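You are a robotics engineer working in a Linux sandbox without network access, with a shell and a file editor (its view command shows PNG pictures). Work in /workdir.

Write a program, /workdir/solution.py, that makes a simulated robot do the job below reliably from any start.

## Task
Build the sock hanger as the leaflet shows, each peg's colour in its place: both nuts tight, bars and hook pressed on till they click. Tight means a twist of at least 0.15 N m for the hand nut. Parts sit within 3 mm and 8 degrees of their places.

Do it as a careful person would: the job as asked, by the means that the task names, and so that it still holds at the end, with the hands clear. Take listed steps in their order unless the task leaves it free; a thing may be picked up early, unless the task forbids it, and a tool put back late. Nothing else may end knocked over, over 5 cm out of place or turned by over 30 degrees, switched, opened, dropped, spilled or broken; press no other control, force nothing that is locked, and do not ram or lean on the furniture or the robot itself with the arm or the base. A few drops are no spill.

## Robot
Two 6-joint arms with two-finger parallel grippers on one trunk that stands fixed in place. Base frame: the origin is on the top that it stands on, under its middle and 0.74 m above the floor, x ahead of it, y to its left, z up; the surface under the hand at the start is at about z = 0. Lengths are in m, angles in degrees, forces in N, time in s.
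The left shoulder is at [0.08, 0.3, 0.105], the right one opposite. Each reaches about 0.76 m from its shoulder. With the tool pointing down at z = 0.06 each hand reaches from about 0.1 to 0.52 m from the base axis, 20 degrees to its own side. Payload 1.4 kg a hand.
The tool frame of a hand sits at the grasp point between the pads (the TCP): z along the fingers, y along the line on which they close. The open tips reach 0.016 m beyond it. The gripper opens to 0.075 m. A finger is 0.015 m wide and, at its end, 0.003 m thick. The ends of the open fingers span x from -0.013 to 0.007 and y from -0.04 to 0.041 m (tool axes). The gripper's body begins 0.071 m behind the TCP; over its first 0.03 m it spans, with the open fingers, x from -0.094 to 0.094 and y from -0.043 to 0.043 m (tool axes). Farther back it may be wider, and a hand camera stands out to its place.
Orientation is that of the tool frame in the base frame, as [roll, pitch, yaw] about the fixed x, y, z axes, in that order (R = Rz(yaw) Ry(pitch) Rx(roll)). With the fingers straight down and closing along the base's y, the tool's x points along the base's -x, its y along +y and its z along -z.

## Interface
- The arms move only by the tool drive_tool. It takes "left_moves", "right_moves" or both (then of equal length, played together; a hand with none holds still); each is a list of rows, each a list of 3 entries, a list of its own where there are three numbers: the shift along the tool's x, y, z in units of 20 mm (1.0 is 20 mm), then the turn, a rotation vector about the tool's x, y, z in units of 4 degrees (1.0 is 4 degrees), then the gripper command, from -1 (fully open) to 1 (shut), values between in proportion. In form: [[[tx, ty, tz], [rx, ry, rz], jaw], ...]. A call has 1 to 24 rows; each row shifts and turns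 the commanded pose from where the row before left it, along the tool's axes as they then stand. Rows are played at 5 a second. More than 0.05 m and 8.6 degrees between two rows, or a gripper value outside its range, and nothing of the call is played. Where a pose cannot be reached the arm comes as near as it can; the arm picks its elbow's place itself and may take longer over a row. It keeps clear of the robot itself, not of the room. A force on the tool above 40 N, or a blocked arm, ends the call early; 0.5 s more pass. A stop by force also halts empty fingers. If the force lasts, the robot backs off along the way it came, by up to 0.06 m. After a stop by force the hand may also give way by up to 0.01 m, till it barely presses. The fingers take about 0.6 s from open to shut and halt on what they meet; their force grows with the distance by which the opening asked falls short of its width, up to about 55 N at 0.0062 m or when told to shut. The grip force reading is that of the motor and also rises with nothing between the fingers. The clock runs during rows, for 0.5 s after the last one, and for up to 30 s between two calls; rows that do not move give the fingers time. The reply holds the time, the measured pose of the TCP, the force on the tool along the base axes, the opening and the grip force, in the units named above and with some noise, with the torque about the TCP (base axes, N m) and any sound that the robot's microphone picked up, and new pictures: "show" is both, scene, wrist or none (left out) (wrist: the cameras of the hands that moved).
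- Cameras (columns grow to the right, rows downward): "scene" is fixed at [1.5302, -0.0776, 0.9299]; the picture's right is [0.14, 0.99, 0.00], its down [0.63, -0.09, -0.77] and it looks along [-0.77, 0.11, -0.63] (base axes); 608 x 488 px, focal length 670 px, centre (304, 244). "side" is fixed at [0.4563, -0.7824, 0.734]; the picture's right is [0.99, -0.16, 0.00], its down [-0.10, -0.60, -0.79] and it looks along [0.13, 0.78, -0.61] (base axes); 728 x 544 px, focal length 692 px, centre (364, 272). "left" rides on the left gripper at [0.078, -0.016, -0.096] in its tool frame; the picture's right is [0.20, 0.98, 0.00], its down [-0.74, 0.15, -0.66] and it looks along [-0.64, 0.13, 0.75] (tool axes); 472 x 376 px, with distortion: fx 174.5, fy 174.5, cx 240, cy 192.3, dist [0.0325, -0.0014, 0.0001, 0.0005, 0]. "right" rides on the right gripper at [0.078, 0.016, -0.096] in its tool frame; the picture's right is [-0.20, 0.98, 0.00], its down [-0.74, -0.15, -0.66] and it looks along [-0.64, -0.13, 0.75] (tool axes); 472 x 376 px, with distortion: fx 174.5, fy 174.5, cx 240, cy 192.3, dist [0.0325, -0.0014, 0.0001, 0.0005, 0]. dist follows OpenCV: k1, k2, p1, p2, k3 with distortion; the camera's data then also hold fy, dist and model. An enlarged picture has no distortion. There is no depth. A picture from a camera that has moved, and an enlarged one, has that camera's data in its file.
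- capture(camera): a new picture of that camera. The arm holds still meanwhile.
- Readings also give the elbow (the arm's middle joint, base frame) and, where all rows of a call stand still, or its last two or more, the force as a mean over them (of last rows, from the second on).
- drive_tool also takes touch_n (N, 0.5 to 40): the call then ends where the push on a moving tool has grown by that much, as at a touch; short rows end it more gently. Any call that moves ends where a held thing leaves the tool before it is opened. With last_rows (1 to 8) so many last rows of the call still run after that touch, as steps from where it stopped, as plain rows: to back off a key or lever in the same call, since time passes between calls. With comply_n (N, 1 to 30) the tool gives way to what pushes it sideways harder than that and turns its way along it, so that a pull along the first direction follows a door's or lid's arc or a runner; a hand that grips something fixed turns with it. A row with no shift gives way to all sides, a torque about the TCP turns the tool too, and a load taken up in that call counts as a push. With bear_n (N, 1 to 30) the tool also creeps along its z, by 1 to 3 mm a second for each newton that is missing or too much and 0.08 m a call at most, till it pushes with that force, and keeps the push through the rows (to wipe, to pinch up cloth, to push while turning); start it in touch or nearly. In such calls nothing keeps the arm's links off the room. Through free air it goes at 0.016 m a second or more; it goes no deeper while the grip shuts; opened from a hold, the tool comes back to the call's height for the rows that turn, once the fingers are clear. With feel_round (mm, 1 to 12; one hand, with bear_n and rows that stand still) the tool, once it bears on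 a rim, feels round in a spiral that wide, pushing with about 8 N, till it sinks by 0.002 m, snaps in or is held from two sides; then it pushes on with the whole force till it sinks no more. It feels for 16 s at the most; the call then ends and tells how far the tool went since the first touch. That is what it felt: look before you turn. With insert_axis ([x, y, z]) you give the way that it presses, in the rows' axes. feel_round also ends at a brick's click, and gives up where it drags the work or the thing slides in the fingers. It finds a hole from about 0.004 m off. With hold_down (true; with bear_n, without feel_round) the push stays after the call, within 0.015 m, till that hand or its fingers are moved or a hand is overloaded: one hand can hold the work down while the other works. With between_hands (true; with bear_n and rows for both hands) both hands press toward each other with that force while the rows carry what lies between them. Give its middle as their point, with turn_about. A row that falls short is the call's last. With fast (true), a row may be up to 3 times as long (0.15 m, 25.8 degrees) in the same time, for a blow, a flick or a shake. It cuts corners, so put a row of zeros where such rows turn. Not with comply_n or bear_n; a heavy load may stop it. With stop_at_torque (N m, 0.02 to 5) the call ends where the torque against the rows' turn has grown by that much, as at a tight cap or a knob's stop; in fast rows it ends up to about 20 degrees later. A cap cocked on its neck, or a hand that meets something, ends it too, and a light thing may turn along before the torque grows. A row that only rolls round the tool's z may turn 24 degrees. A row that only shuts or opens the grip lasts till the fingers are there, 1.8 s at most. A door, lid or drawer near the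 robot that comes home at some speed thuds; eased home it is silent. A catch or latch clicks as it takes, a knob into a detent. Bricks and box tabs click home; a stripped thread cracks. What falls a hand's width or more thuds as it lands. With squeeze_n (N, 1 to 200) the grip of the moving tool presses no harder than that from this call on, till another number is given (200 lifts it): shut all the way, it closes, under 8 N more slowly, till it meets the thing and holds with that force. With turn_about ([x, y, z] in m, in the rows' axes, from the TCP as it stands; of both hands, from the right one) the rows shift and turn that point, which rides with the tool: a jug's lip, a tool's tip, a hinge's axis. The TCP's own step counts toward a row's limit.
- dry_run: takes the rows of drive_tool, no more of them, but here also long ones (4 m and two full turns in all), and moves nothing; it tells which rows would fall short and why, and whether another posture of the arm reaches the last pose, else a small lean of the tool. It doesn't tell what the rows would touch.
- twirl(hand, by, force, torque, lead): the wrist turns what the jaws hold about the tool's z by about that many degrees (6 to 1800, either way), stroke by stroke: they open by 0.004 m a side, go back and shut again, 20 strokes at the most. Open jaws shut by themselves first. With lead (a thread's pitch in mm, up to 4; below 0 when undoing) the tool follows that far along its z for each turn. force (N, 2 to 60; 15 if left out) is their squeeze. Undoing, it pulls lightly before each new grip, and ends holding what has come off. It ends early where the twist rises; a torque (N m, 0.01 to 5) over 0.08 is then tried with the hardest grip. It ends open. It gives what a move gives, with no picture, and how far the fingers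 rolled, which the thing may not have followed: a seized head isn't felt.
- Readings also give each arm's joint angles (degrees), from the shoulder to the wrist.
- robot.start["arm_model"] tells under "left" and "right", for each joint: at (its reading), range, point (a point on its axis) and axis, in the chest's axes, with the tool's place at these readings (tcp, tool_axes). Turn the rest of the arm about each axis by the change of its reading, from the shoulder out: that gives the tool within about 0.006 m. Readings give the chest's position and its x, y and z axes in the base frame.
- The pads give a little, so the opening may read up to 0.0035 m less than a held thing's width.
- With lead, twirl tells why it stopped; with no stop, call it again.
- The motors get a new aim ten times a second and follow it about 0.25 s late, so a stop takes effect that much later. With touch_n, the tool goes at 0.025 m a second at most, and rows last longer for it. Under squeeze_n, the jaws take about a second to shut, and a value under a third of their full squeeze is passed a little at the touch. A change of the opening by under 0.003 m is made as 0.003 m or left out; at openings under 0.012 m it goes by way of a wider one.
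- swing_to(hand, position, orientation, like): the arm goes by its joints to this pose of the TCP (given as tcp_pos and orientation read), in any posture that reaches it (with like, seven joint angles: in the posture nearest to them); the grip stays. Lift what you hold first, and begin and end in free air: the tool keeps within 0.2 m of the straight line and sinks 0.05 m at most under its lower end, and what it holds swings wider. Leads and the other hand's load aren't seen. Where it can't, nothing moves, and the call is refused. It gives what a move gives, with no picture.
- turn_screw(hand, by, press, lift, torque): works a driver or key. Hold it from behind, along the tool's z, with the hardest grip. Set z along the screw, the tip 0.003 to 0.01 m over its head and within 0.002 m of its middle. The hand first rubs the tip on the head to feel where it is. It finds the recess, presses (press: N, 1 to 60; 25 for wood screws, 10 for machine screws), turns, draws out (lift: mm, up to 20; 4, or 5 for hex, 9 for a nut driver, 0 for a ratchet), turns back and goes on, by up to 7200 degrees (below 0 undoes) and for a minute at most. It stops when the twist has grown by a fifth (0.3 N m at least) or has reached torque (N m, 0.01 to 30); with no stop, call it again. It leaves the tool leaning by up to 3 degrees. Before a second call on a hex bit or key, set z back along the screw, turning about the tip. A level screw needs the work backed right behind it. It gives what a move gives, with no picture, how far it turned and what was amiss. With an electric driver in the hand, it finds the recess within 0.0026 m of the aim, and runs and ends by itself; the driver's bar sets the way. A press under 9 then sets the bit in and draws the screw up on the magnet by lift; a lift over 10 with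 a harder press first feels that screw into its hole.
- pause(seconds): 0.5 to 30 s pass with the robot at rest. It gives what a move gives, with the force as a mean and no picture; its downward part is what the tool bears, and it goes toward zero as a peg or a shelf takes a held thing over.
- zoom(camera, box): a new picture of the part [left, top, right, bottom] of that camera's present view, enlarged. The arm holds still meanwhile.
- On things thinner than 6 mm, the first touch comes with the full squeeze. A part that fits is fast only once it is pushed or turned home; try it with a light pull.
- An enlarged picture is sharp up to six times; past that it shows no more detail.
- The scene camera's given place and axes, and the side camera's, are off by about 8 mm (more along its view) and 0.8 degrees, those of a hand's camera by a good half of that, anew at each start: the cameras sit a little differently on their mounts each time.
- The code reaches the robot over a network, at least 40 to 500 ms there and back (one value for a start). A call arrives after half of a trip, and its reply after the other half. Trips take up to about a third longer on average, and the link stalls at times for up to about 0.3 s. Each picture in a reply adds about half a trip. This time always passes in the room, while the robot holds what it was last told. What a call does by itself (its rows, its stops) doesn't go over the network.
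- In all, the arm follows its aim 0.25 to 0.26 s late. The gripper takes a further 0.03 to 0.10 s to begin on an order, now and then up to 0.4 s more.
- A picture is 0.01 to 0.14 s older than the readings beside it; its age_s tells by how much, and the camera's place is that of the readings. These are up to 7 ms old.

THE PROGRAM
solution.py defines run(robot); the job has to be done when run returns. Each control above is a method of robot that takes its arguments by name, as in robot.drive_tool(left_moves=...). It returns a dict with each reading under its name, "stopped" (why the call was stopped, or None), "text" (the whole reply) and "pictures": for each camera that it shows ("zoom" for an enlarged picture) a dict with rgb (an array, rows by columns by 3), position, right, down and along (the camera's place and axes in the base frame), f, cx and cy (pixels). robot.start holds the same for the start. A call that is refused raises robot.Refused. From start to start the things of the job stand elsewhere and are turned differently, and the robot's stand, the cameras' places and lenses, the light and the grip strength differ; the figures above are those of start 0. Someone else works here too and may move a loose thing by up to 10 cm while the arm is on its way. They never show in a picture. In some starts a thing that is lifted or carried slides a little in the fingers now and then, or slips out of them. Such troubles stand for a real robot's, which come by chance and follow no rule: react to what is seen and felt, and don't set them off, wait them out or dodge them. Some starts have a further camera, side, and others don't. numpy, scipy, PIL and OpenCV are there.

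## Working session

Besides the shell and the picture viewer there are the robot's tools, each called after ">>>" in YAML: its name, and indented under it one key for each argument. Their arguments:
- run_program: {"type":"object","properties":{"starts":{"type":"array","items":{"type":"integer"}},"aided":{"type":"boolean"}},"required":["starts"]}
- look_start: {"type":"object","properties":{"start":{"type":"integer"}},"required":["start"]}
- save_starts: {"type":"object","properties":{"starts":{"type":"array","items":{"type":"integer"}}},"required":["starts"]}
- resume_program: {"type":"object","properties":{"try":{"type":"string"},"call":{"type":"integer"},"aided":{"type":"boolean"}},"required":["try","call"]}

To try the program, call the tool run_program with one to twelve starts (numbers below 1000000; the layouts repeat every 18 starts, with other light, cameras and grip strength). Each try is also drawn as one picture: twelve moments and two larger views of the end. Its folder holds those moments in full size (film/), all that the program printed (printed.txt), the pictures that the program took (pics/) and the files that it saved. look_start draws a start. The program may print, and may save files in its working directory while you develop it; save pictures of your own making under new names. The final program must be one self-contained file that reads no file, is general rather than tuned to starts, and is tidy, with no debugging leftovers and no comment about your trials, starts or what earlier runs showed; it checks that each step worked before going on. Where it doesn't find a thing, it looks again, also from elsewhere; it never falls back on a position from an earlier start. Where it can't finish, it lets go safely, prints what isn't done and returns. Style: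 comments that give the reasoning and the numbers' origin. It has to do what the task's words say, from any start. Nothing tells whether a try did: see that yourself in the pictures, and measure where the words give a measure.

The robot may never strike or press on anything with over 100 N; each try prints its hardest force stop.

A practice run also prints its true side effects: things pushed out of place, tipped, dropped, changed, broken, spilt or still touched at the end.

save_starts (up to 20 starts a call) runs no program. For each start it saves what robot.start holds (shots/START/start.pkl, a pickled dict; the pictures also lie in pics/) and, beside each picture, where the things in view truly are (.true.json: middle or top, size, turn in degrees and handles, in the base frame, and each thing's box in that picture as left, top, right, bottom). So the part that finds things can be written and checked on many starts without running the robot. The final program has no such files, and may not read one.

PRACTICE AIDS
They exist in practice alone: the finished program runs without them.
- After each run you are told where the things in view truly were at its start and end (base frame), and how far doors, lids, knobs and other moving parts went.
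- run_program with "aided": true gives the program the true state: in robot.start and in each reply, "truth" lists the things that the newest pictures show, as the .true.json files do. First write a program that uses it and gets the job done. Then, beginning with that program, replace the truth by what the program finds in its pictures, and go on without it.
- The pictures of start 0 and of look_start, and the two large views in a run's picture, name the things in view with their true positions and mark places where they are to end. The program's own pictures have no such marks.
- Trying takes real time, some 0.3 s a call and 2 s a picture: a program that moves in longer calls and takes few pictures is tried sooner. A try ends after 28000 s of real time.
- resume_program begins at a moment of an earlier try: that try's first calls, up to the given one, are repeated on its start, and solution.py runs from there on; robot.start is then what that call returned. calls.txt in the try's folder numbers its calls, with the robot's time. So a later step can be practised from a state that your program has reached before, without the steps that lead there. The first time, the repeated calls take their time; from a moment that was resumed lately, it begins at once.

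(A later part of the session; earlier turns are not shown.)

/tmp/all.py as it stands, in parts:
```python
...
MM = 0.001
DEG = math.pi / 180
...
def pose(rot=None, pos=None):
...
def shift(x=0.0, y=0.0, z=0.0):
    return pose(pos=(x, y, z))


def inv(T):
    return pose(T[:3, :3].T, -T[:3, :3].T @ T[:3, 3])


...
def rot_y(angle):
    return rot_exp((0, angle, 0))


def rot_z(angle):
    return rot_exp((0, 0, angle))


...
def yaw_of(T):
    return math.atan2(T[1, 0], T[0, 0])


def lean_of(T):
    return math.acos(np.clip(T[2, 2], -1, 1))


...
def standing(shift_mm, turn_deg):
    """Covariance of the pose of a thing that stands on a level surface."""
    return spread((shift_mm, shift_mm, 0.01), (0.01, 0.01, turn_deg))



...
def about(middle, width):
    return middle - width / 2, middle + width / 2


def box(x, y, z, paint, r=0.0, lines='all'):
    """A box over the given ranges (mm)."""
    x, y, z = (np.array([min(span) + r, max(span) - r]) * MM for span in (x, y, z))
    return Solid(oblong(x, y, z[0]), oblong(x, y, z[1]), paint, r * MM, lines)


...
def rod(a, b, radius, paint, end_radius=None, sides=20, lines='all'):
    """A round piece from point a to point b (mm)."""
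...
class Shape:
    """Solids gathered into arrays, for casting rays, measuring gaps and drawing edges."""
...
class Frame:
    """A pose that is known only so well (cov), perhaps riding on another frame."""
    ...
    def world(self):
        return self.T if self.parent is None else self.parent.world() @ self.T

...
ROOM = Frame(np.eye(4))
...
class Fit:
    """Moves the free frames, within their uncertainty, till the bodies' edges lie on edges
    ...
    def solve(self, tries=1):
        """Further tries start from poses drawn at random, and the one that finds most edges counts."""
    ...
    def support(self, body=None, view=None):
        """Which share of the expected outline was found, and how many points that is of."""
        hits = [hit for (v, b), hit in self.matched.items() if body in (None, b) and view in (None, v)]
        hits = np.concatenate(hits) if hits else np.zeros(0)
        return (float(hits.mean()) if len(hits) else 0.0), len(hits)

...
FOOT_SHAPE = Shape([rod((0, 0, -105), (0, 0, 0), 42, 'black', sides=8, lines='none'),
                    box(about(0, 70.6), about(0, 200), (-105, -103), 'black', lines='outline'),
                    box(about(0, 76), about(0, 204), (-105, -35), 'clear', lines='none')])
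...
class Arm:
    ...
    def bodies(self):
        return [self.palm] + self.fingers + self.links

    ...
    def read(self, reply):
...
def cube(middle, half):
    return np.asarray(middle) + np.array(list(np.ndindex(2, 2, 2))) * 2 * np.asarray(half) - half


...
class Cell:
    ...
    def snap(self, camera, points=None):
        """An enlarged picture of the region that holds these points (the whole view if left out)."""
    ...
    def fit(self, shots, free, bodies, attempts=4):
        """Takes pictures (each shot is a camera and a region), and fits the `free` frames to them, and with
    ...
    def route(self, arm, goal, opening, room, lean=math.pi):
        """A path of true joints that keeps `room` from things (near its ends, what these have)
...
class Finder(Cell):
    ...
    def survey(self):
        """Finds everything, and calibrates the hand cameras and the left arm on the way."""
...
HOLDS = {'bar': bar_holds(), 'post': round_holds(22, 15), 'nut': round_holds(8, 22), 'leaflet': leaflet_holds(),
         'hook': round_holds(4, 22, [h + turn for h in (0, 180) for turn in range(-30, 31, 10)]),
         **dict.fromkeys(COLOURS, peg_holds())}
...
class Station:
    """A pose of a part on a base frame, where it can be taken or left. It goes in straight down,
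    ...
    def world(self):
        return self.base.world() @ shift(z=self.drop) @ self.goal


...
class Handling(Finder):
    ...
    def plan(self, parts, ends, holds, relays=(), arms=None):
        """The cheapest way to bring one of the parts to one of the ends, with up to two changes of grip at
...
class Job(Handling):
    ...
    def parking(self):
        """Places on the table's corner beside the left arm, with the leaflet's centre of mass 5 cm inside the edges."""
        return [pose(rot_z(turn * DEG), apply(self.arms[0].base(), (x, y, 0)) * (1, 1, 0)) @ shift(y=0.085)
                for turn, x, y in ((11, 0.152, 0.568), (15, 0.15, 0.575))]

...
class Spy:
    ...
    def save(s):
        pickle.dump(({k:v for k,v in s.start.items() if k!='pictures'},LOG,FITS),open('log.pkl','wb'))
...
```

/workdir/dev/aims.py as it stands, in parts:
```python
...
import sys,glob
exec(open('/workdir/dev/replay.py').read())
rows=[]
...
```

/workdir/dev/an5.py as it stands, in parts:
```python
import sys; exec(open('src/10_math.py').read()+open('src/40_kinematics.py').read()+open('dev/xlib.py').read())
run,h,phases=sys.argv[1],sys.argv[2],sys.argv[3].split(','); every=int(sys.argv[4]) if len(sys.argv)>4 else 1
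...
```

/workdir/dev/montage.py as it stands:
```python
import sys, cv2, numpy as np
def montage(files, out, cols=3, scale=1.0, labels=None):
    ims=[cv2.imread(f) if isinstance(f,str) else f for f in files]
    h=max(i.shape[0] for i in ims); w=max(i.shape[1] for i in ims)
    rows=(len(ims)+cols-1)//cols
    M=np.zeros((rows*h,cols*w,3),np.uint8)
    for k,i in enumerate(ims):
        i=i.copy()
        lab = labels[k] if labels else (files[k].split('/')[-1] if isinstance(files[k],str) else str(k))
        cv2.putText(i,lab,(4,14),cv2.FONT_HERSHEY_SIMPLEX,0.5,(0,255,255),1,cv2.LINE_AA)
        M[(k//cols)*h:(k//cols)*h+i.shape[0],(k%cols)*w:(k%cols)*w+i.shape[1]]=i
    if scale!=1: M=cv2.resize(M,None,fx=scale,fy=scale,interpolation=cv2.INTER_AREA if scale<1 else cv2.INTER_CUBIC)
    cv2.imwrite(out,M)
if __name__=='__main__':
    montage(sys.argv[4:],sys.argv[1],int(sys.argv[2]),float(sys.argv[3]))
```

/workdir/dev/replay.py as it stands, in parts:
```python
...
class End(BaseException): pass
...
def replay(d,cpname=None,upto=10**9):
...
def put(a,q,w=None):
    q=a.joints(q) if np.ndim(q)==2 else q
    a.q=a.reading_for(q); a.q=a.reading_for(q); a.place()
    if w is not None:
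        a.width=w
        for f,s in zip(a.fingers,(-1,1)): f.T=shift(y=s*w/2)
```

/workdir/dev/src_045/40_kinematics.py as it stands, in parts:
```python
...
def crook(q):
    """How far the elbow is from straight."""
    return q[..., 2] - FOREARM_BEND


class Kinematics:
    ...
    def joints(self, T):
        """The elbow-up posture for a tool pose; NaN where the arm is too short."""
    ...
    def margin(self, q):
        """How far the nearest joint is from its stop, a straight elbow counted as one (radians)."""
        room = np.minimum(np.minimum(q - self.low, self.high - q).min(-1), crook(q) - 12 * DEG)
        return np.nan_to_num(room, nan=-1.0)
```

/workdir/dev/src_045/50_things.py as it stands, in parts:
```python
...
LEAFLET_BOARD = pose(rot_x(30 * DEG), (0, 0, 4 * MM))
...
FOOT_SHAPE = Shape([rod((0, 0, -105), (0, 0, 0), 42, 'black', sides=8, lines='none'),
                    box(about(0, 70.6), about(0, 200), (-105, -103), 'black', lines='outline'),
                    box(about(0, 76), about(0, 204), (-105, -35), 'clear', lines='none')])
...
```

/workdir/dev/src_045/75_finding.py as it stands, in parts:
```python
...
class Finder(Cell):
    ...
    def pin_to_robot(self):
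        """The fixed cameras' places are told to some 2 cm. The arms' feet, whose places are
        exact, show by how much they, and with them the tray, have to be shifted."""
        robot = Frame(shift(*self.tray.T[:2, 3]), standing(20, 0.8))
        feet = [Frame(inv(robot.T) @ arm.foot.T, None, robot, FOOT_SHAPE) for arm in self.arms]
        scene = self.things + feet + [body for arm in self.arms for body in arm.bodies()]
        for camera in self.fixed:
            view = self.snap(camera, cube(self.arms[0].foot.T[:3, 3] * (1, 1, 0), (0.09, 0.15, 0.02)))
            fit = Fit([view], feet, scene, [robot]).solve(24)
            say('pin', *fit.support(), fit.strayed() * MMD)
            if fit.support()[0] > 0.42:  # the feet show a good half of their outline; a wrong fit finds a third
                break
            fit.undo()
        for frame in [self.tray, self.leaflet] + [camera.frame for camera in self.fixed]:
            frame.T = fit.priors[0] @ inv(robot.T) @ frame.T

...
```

View /workdir/view/m71.png

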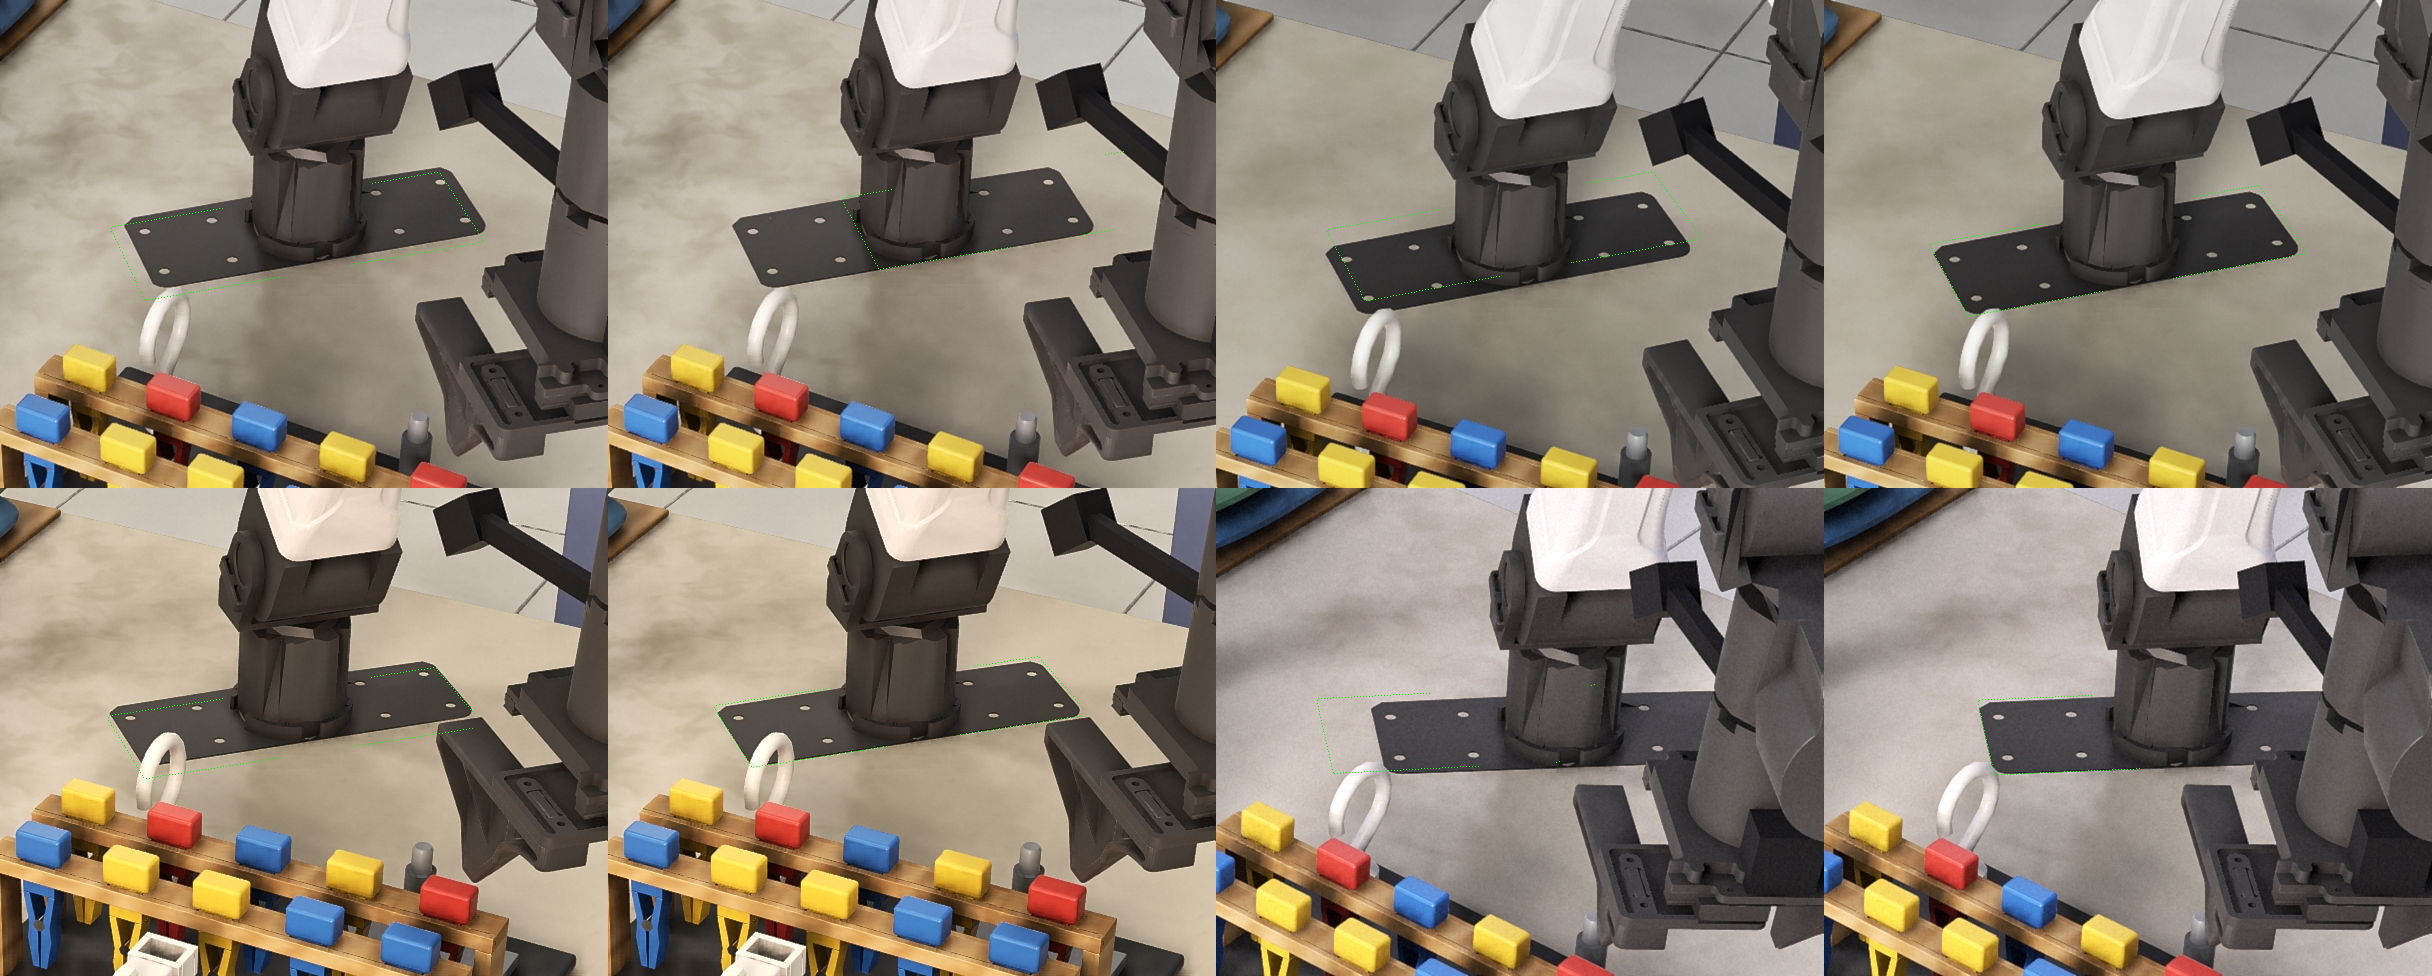

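```bash
cd /workdir && export OMP_NUM_THREADS=1 OPENBLAS_NUM_THREADS=1 && cat > /tmp/b.py <<'E'
import sys,glob,io
exec(open('/workdir/dev/replay.py').read())
np.set_printoptions(precision=2,suppress=True,linewidth=200)
CASES=[]
def pin(self):
    robot = Frame(shift(*self.tray.T[:2, 3]), standing(12, 0.8))
    feet = [Frame(inv(robot.T) @ arm.foot.T, None, robot, FOOT_SHAPE) for arm in self.arms]
    scene = self.things + feet + [body for arm in self.arms for body in arm.bodies()]
    view = self.snap(self.fixed[0], cube(self.arms[0].foot.T[:3, 3] * (1, 1, 0), (0.09, 0.15, 0.02)))
    T0=robot.T.copy()
    Fit([view], feet, scene, [robot]).solve(6)
    CASES.append((view,feet,scene,robot,robot.T.copy(),T0))
    raise End()
Job.pin_to_robot=pin
for RUN in sorted(glob.glob('runs/045_start*'))+['runs/044_start%d'%k for k in (2,5,9,10,13,14)]:
    c=replay(RUN)
    try:
        with contextlib.redirect_stdout(io.StringIO()): c.survey()
    except End: pass
def shape(w,l,top): return Shape([rod((0, 0, -105), (0, 0, 0), 42, 'black', sides=8, lines='none'), box(about(0, w), about(0, l), (-105.2, top), 'black', lines='outline')])
def score(*a):
    S=shape(*a); out=[]
    for view,feet,scene,robot,T,T0 in CASES:
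        for f in feet: f.shape=S
        robot.T=T.copy(); robot.cov=standing(3,0.8)
        out.append(Fit([view], feet, scene, [robot]).solve().support()[0])
    return np.array(out)
for top in (-104.5,-103):
  for w in (66,67,68,69,70,71):
    print(top,w,[ (l,round(float(score(w,l,top).mean()),2)) for l in (197,198.5,200,201.5)],flush=True)
E
time python3 /tmp/b.py
```

```text
-104.5 66 [(197, 0.58), (198.5, 0.64), (200, 0.63), (201.5, 0.56)]
-104.5 67 [(197, 0.62), (198.5, 0.68), (200, 0.67), (201.5, 0.6)]
-104.5 68 [(197, 0.76), (198.5, 0.82), (200, 0.81), (201.5, 0.75)]
-104.5 69 [(197, 0.84), (198.5, 0.89), (200, 0.88), (201.5, 0.82)]
-104.5 70 [(197, 0.83), (198.5, 0.88), (200, 0.87), (201.5, 0.81)]
-104.5 71 [(197, 0.77), (198.5, 0.82), (200, 0.82), (201.5, 0.76)]
-103 66 [(197, 0.83), (198.5, 0.82), (200, 0.76), (201.5, 0.75)]
-103 67 [(197, 0.88), (198.5, 0.88), (200, 0.82), (201.5, 0.8)]
-103 68 [(197, 0.87), (198.5, 0.87), (200, 0.81), (201.5, 0.79)]
-103 69 [(197, 0.81), (198.5, 0.81), (200, 0.75), (201.5, 0.73)]
-103 70 [(197, 0.71), (198.5, 0.7), (200, 0.64), (201.5, 0.62)]
-103 71 [(197, 0.62), (198.5, 0.62), (200, 0.56), (201.5, 0.54)]
real	0m48.666s
user	0m47.783s
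sys	0m0.664s
```

```bash
cd /workdir && export OMP_NUM_THREADS=1 OPENBLAS_NUM_THREADS=1 && python3 - <<'E'
import sys
sys.path.insert(0,'/workdir/dev'); from ed import Ed
e=Ed('src/50_things.py')
e.rep("box(about(0, 70.6), about(0, 200), (-105, -103), 'black', lines='outline')","box(about(0, 69.4), about(0, 199), (-105.2, -104.5), 'black', lines='outline')")
e.save()
e=Ed('src/75_finding.py')
e.rep("if fit.support()[0] > 0.42:  # the feet show a good half of their outline; a wrong fit finds a third","if fit.support()[0] > 0.68:  # a foot shows some 0.9 of its outline; slid along itself, it still finds 0.6")
e.save()
e=Ed('src/40_kinematics.py')
e.rep('''        """How far the nearest joint is from its stop, a straight elbow counted as one (radians)."""
        room = np.minimum(np.minimum(q - self.low, self.high - q).min(-1), crook(q) - 12 * DEG)
        return np.nan_to_num(room, nan=-1.0)''','''        """How far the nearest joint is from its stop (radians). A straight elbow counts as one, and so does
        the wrist's fold: where its pitch and yaw add up to over 145 degrees, the pitch stays short of its aim."""
        fold = np.abs(q[..., 3:5]).sum(-1)
        room = np.minimum(np.minimum(q - self.low, self.high - q).min(-1), np.minimum(crook(q) - 12 * DEG, 142 * DEG - fold))
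        return np.nan_to_num(room, nan=-1.0)''')
e.save()
E
cat > dev/leaf4.py <<'E'
"""Plans and routes of the leaflet's moves, offline."""
import sys,glob,io
exec(open('/workdir/dev/replay.py').read())
np.set_printoptions(precision=0,suppress=True,linewidth=200)
def leg(c,goals,relays=()):
    arm=c.arms[0]
    ends=[Station(ROOM,T,0.045,cost=2*k) for k,T in enumerate(goals)]
    with contextlib.redirect_stdout(io.StringIO()): way=c.plan([c.leaflet],ends,HOLDS['leaflet'],arms=[arm])
    if len(way)==1: return 'NO PLAN',None
    cost,_,start,hold,end=way
    L=c.leaflet.world(); q=[arm.joints(T)/DEG for T in (L@hold.hover,L@hold.T,end.goal@hold.T,end.goal@hold.hover)]
    h=inv(LEAFLET_BOARD)@hold.T
    out=f'c{cost:.1f} e{ends.index(end)} t{180-lean_of(h)/DEG:.0f} x{h[0,3]*1e3:.0f} fold {np.array([abs(a[3])+abs(a[4]) for a in q])} crook {np.array([a[2]-13.8 for a in q])}'
    if ROUTE:
        put(c.arms[1],c.HOME['right']); t=time.process_time()
        ok=c.route(arm,arm.joints(L@hold.hover),0.045,0.018) is not None
        put(arm,shift(z=.03)@L@hold.T,0.003); c.leaflet.T,c.leaflet.parent,arm.load=inv(hold.T),arm.hand,c.leaflet
        ok2=c.route(arm,arm.joints(shift(z=.06)@end.goal@hold.T),0.003,0.025,18*DEG) is not None
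        c.leaflet.parent,arm.load=ROOM,None
        out+=f' {ok:d}{ok2:d} {time.process_time()-t:.0f}s'
    return out,end.goal
ROUTE=len(sys.argv)>1
if len(sys.argv)>2: exec(sys.argv[2])
for RUN in ['runs/045_start%d'%k for k in (0,1,3,4,7,8,11,12,15,16,17)]+['runs/044_start%d'%k for k in (2,5,9,10,13,14)]:
    c=replay(RUN,'read'); a,parked=leg(c,c.parking())
    c=replay(RUN,'over'); c.leaflet.T=c.parking()[0] if parked is None else parked
    straighter = pose(rot_z(-0.5 * yaw_of(inv(c.tray.T) @ c.leaflet_home)))
    b,_=leg(c,[c.leaflet_home, c.leaflet_home @ shift(y=-0.09) @ straighter @ shift(y=0.09)])
    print(RUN[9:].ljust(8),a,'||',b,flush=True)
E
time python3 dev/leaf4.py | sed 's/\. / /g; s/\.\]/]/g; s/  */ /g'
```

```text
start0 c1.9 e0 t71 x30 fold [ 40 53 110 132] crook [ 62 60 112 103] || c2.6 e0 t71 x30 fold [130 109 54 41] crook [103 112 58 61]
start1 c8.2 e0 t68 x20 fold [ 81 100 112 138] crook [ 47 39 111 100] || c46.9 e1 t68 x30 fold [130 107 85 69] crook [101 111 47 52]
start3 c1.5 e0 t65 x20 fold [ 50 62 106 131] crook [ 63 60 110 100] || c1.8 e0 t71 x30 fold [123 105 47 35] crook [105 113 68 69]
start4 c1.7 e0 t68 x30 fold [ 51 64 106 128] crook [ 64 62 111 102] || c1.9 e0 t71 x30 fold [132 110 57 44] crook [103 112 66 68]
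start7 c1.7 e0 t68 x30 fold [ 48 61 106 129] crook [ 65 63 111 102] || c2.1 e0 t71 x30 fold [136 113 55 43] crook [101 110 67 69]
start8 c1.8 e0 t71 x30 fold [ 46 59 107 126] crook [ 66 64 113 105] || c2.4 e0 t71 x30 fold [133 111 63 49] crook [102 111 60 63]
start11 c1.2 e0 t59 x10 fold [ 60 70 102 129] crook [ 62 60 106 96] || c1.4 e0 t68 x20 fold [130 107 47 36] crook [102 111 74 76]
start12 c2.1 e0 t71 x30 fold [ 44 57 112 135] crook [ 59 57 112 103] || c3.3 e0 t71 x30 fold [135 112 58 45] crook [102 111 55 58]
start15 c1.7 e0 t68 x30 fold [ 54 68 104 124] crook [ 63 60 112 103] || c2.0 e0 t71 x30 fold [125 106 60 47] crook [104 112 65 67]
start16 c2.6 e0 t71 x30 fold [ 60 77 108 128] crook [ 53 48 113 105] || c7.5 e1 t71 x30 fold [133 111 70 55] crook [102 111 52 55]
start17 c1.6 e0 t62 x20 fold [ 59 71 104 130] crook [ 59 56 108 98] || c2.0 e0 t71 x30 fold [135 112 49 37] crook [102 111 69 71]
start2 c2.3 e0 t71 x30 fold [ 57 73 112 135] crook [ 57 53 112 102] || c4.2 e0 t71 x30 fold [135 112 74 58] crook [102 112 53 57]
start5 c1.8 e0 t71 x30 fold [ 46 60 109 129] crook [ 67 65 113 104] || c2.7 e0 t71 x40 fold [124 106 63 49] crook [104 112 59 61]
start9 c1.2 e0 t59 x10 fold [ 62 72 103 130] crook [ 63 60 106 95] || c1.5 e0 t65 x20 fold [129 105 57 47] crook [100 110 69 71]
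start10 c1.5 e0 t62 x20 fold [ 61 72 104 131] crook [ 63 61 108 97] || c1.9 e0 t68 x30 fold [131 108 59 47] crook [100 110 67 69]
start13 c1.5 e0 t62 x20 fold [ 62 73 104 130] crook [ 61 58 108 98] || c1.8 e0 t71 x30 fold [127 108 50 38] crook [104 113 72 74]
start14 c2.0 e0 t71 x30 fold [ 60 76 104 122] crook [ 59 55 113 106] || c4.4 e0 t71 x30 fold [126 107 78 62] crook [103 112 53 57]
real	0m7.507s
user	0m7.344s
sys	0m0.149s
```

```bash
cd /workdir && export OMP_NUM_THREADS=1 OPENBLAS_NUM_THREADS=1 && grep -h "plan leaflet" runs/045_start1/trace.txt | cut -c1-150; cat > /tmp/v.py <<'E'
exec(open('/workdir/dev/leaf4.py').read().split("ROUTE=len")[0])
ROUTE=False
RUNS=['runs/045_start%d'%k for k in (1,16,0,12,3)]+['runs/044_start%d'%k for k in (2,14)]
CS=[(replay(R,'read'),replay(R,'over')) for R in RUNS]
for ry,rz,up in ((-10,-25,55),(0,-25,55),(-10,-15,55),(0,-15,55),(-20,-15,55),(5,-15,45),(0,-15,40),(-10,-15,40)):
    for h in HOLDS['leaflet']:
        T=inv(LEAFLET_BOARD)@h.T; h.hover=LEAFLET_BOARD@shift(z=up*MM)@T@pose(rot_y(ry*DEG)@rot_z(rz*DEG))
    out=[]
    for c,d in CS:
        a,parked=leg(c,c.parking()); d.leaflet.T=c.parking()[0] if parked is None else parked
        straighter = pose(rot_z(-0.5 * yaw_of(inv(d.tray.T) @ d.leaflet_home)))
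        b,_=leg(d,[d.leaflet_home, d.leaflet_home @ shift(y=-0.09) @ straighter @ shift(y=0.09)])
        out.append(a.split()[0]+'/'+' '.join(b.split()[:3]))
    print(ry,rz,up,out,flush=True)
E
python3 /tmp/v.py
```

```text
[31 38s] plan leaflet 7.8 78 [('left', [-111.0, -197.0, 0.0], (71, 24), 25), ('left', [-736.0, 193.0, -0.0], (71, 67), 94)]
[1035 1592s] plan leaflet 11.6 97 [('left', [-744.0, 190.0, -0.0], (71, 68), 98), ('left', [-96.0, -193.0, -0.0], (71, 17), 25)]
-10 -25 55 ['c8.2/c46.9 e1 t68', 'c2.6/c7.5 e1 t71', 'c1.9/c2.6 e0 t71', 'c2.1/c3.3 e0 t71', 'c1.5/c1.8 e0 t71', 'c2.3/c4.2 e0 t71', 'c2.0/c4.4 e0 t71']
0 -25 55 ['NO/c12.4 e1 t68', 'c4.9/c4.1 e1 t71', 'c1.9/c2.0 e0 t71', 'c2.2/c2.4 e0 t71', 'c1.4/c1.4 e0 t68', 'c3.4/c3.1 e0 t71', 'c2.3/c2.9 e0 t71']
-10 -15 55 ['c12.7/c46.9 e1 t68', 'c2.6/c7.5 e1 t71', 'c1.9/c2.5 e0 t71', 'c2.1/c3.3 e0 t71', 'c1.5/c1.8 e0 t68', 'c2.3/c4.2 e0 t71', 'c2.0/c4.4 e0 t71']
0 -15 55 ['NO/c23.4 e1 t68', 'c6.2/c4.4 e1 t71', 'c2.0/c2.1 e0 t71', 'c2.4/c2.6 e0 t71', 'c1.4/c1.4 e0 t68', 'c4.5/c2.3 e0 t71', 'c2.6/c3.5 e0 t71']
-20 -15 55 ['c9.6/c16.8 e1 t68', 'c4.0/c13.8 e1 t71', 'c2.8/c4.1 e0 t71', 'c3.5/c5.8 e0 t71', 'c2.0/c2.5 e0 t71', 'c3.9/c6.4 e1 t71', 'c2.7/c5.8 e1 t71']
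5 -15 45 ['NO/NO PLAN', 'NO/c55.9 e1 t71', 'c3.2/c2.8 e0 t71', 'c4.6/c2.7 e0 t71', 'c1.6/c1.5 e0 t71', 'c15.3/c4.5 e1 t71', 'c7.2/c4.7 e1 t71']
0 -15 40 ['NO/c13.6 e1 t68', 'c3.1/c5.2 e1 t71', 'c1.7/c1.9 e0 t71', 'c1.9/c2.3 e0 t71', 'c1.2/c1.3 e0 t65', 'c2.4/c2.9 e0 t71', 'c1.8/c2.5 e0 t71']
-10 -15 40 ['c7.7/c16.2 e1 t68', 'c2.6/c7.4 e1 t71', 'c1.9/c2.6 e0 t71', 'c2.0/c3.2 e0 t71', 'c1.5/c1.7 e0 t68', 'c2.2/c4.1 e0 t71', 'c1.8/c4.0 e0 t71']
```

```bash
cd /workdir; wc -l src/*; cat dev/build.sh
```

```text
   102 src/10_math.py
   137 src/20_shape.py
   316 src/30_vision.py
    98 src/40_kinematics.py
   132 src/50_things.py
   317 src/60_arm.py
   224 src/70_cell.py
   490 src/75_finding.py
   638 src/80_handling.py
   281 src/85_job.py
  2735 total
#!/bin/bash
# build.sh [experiment.py [checkpoint.pkl]]
cd /workdir
if [ -n "$1" ]; then cat src/*.py dev/hooks.py "$1" > solution.py; else cat src/*.py > solution.py; fi
if [ -n "$2" ]; then echo "CHECKPOINT='$(base64 -w0 $2)'" >> solution.py; fi
```

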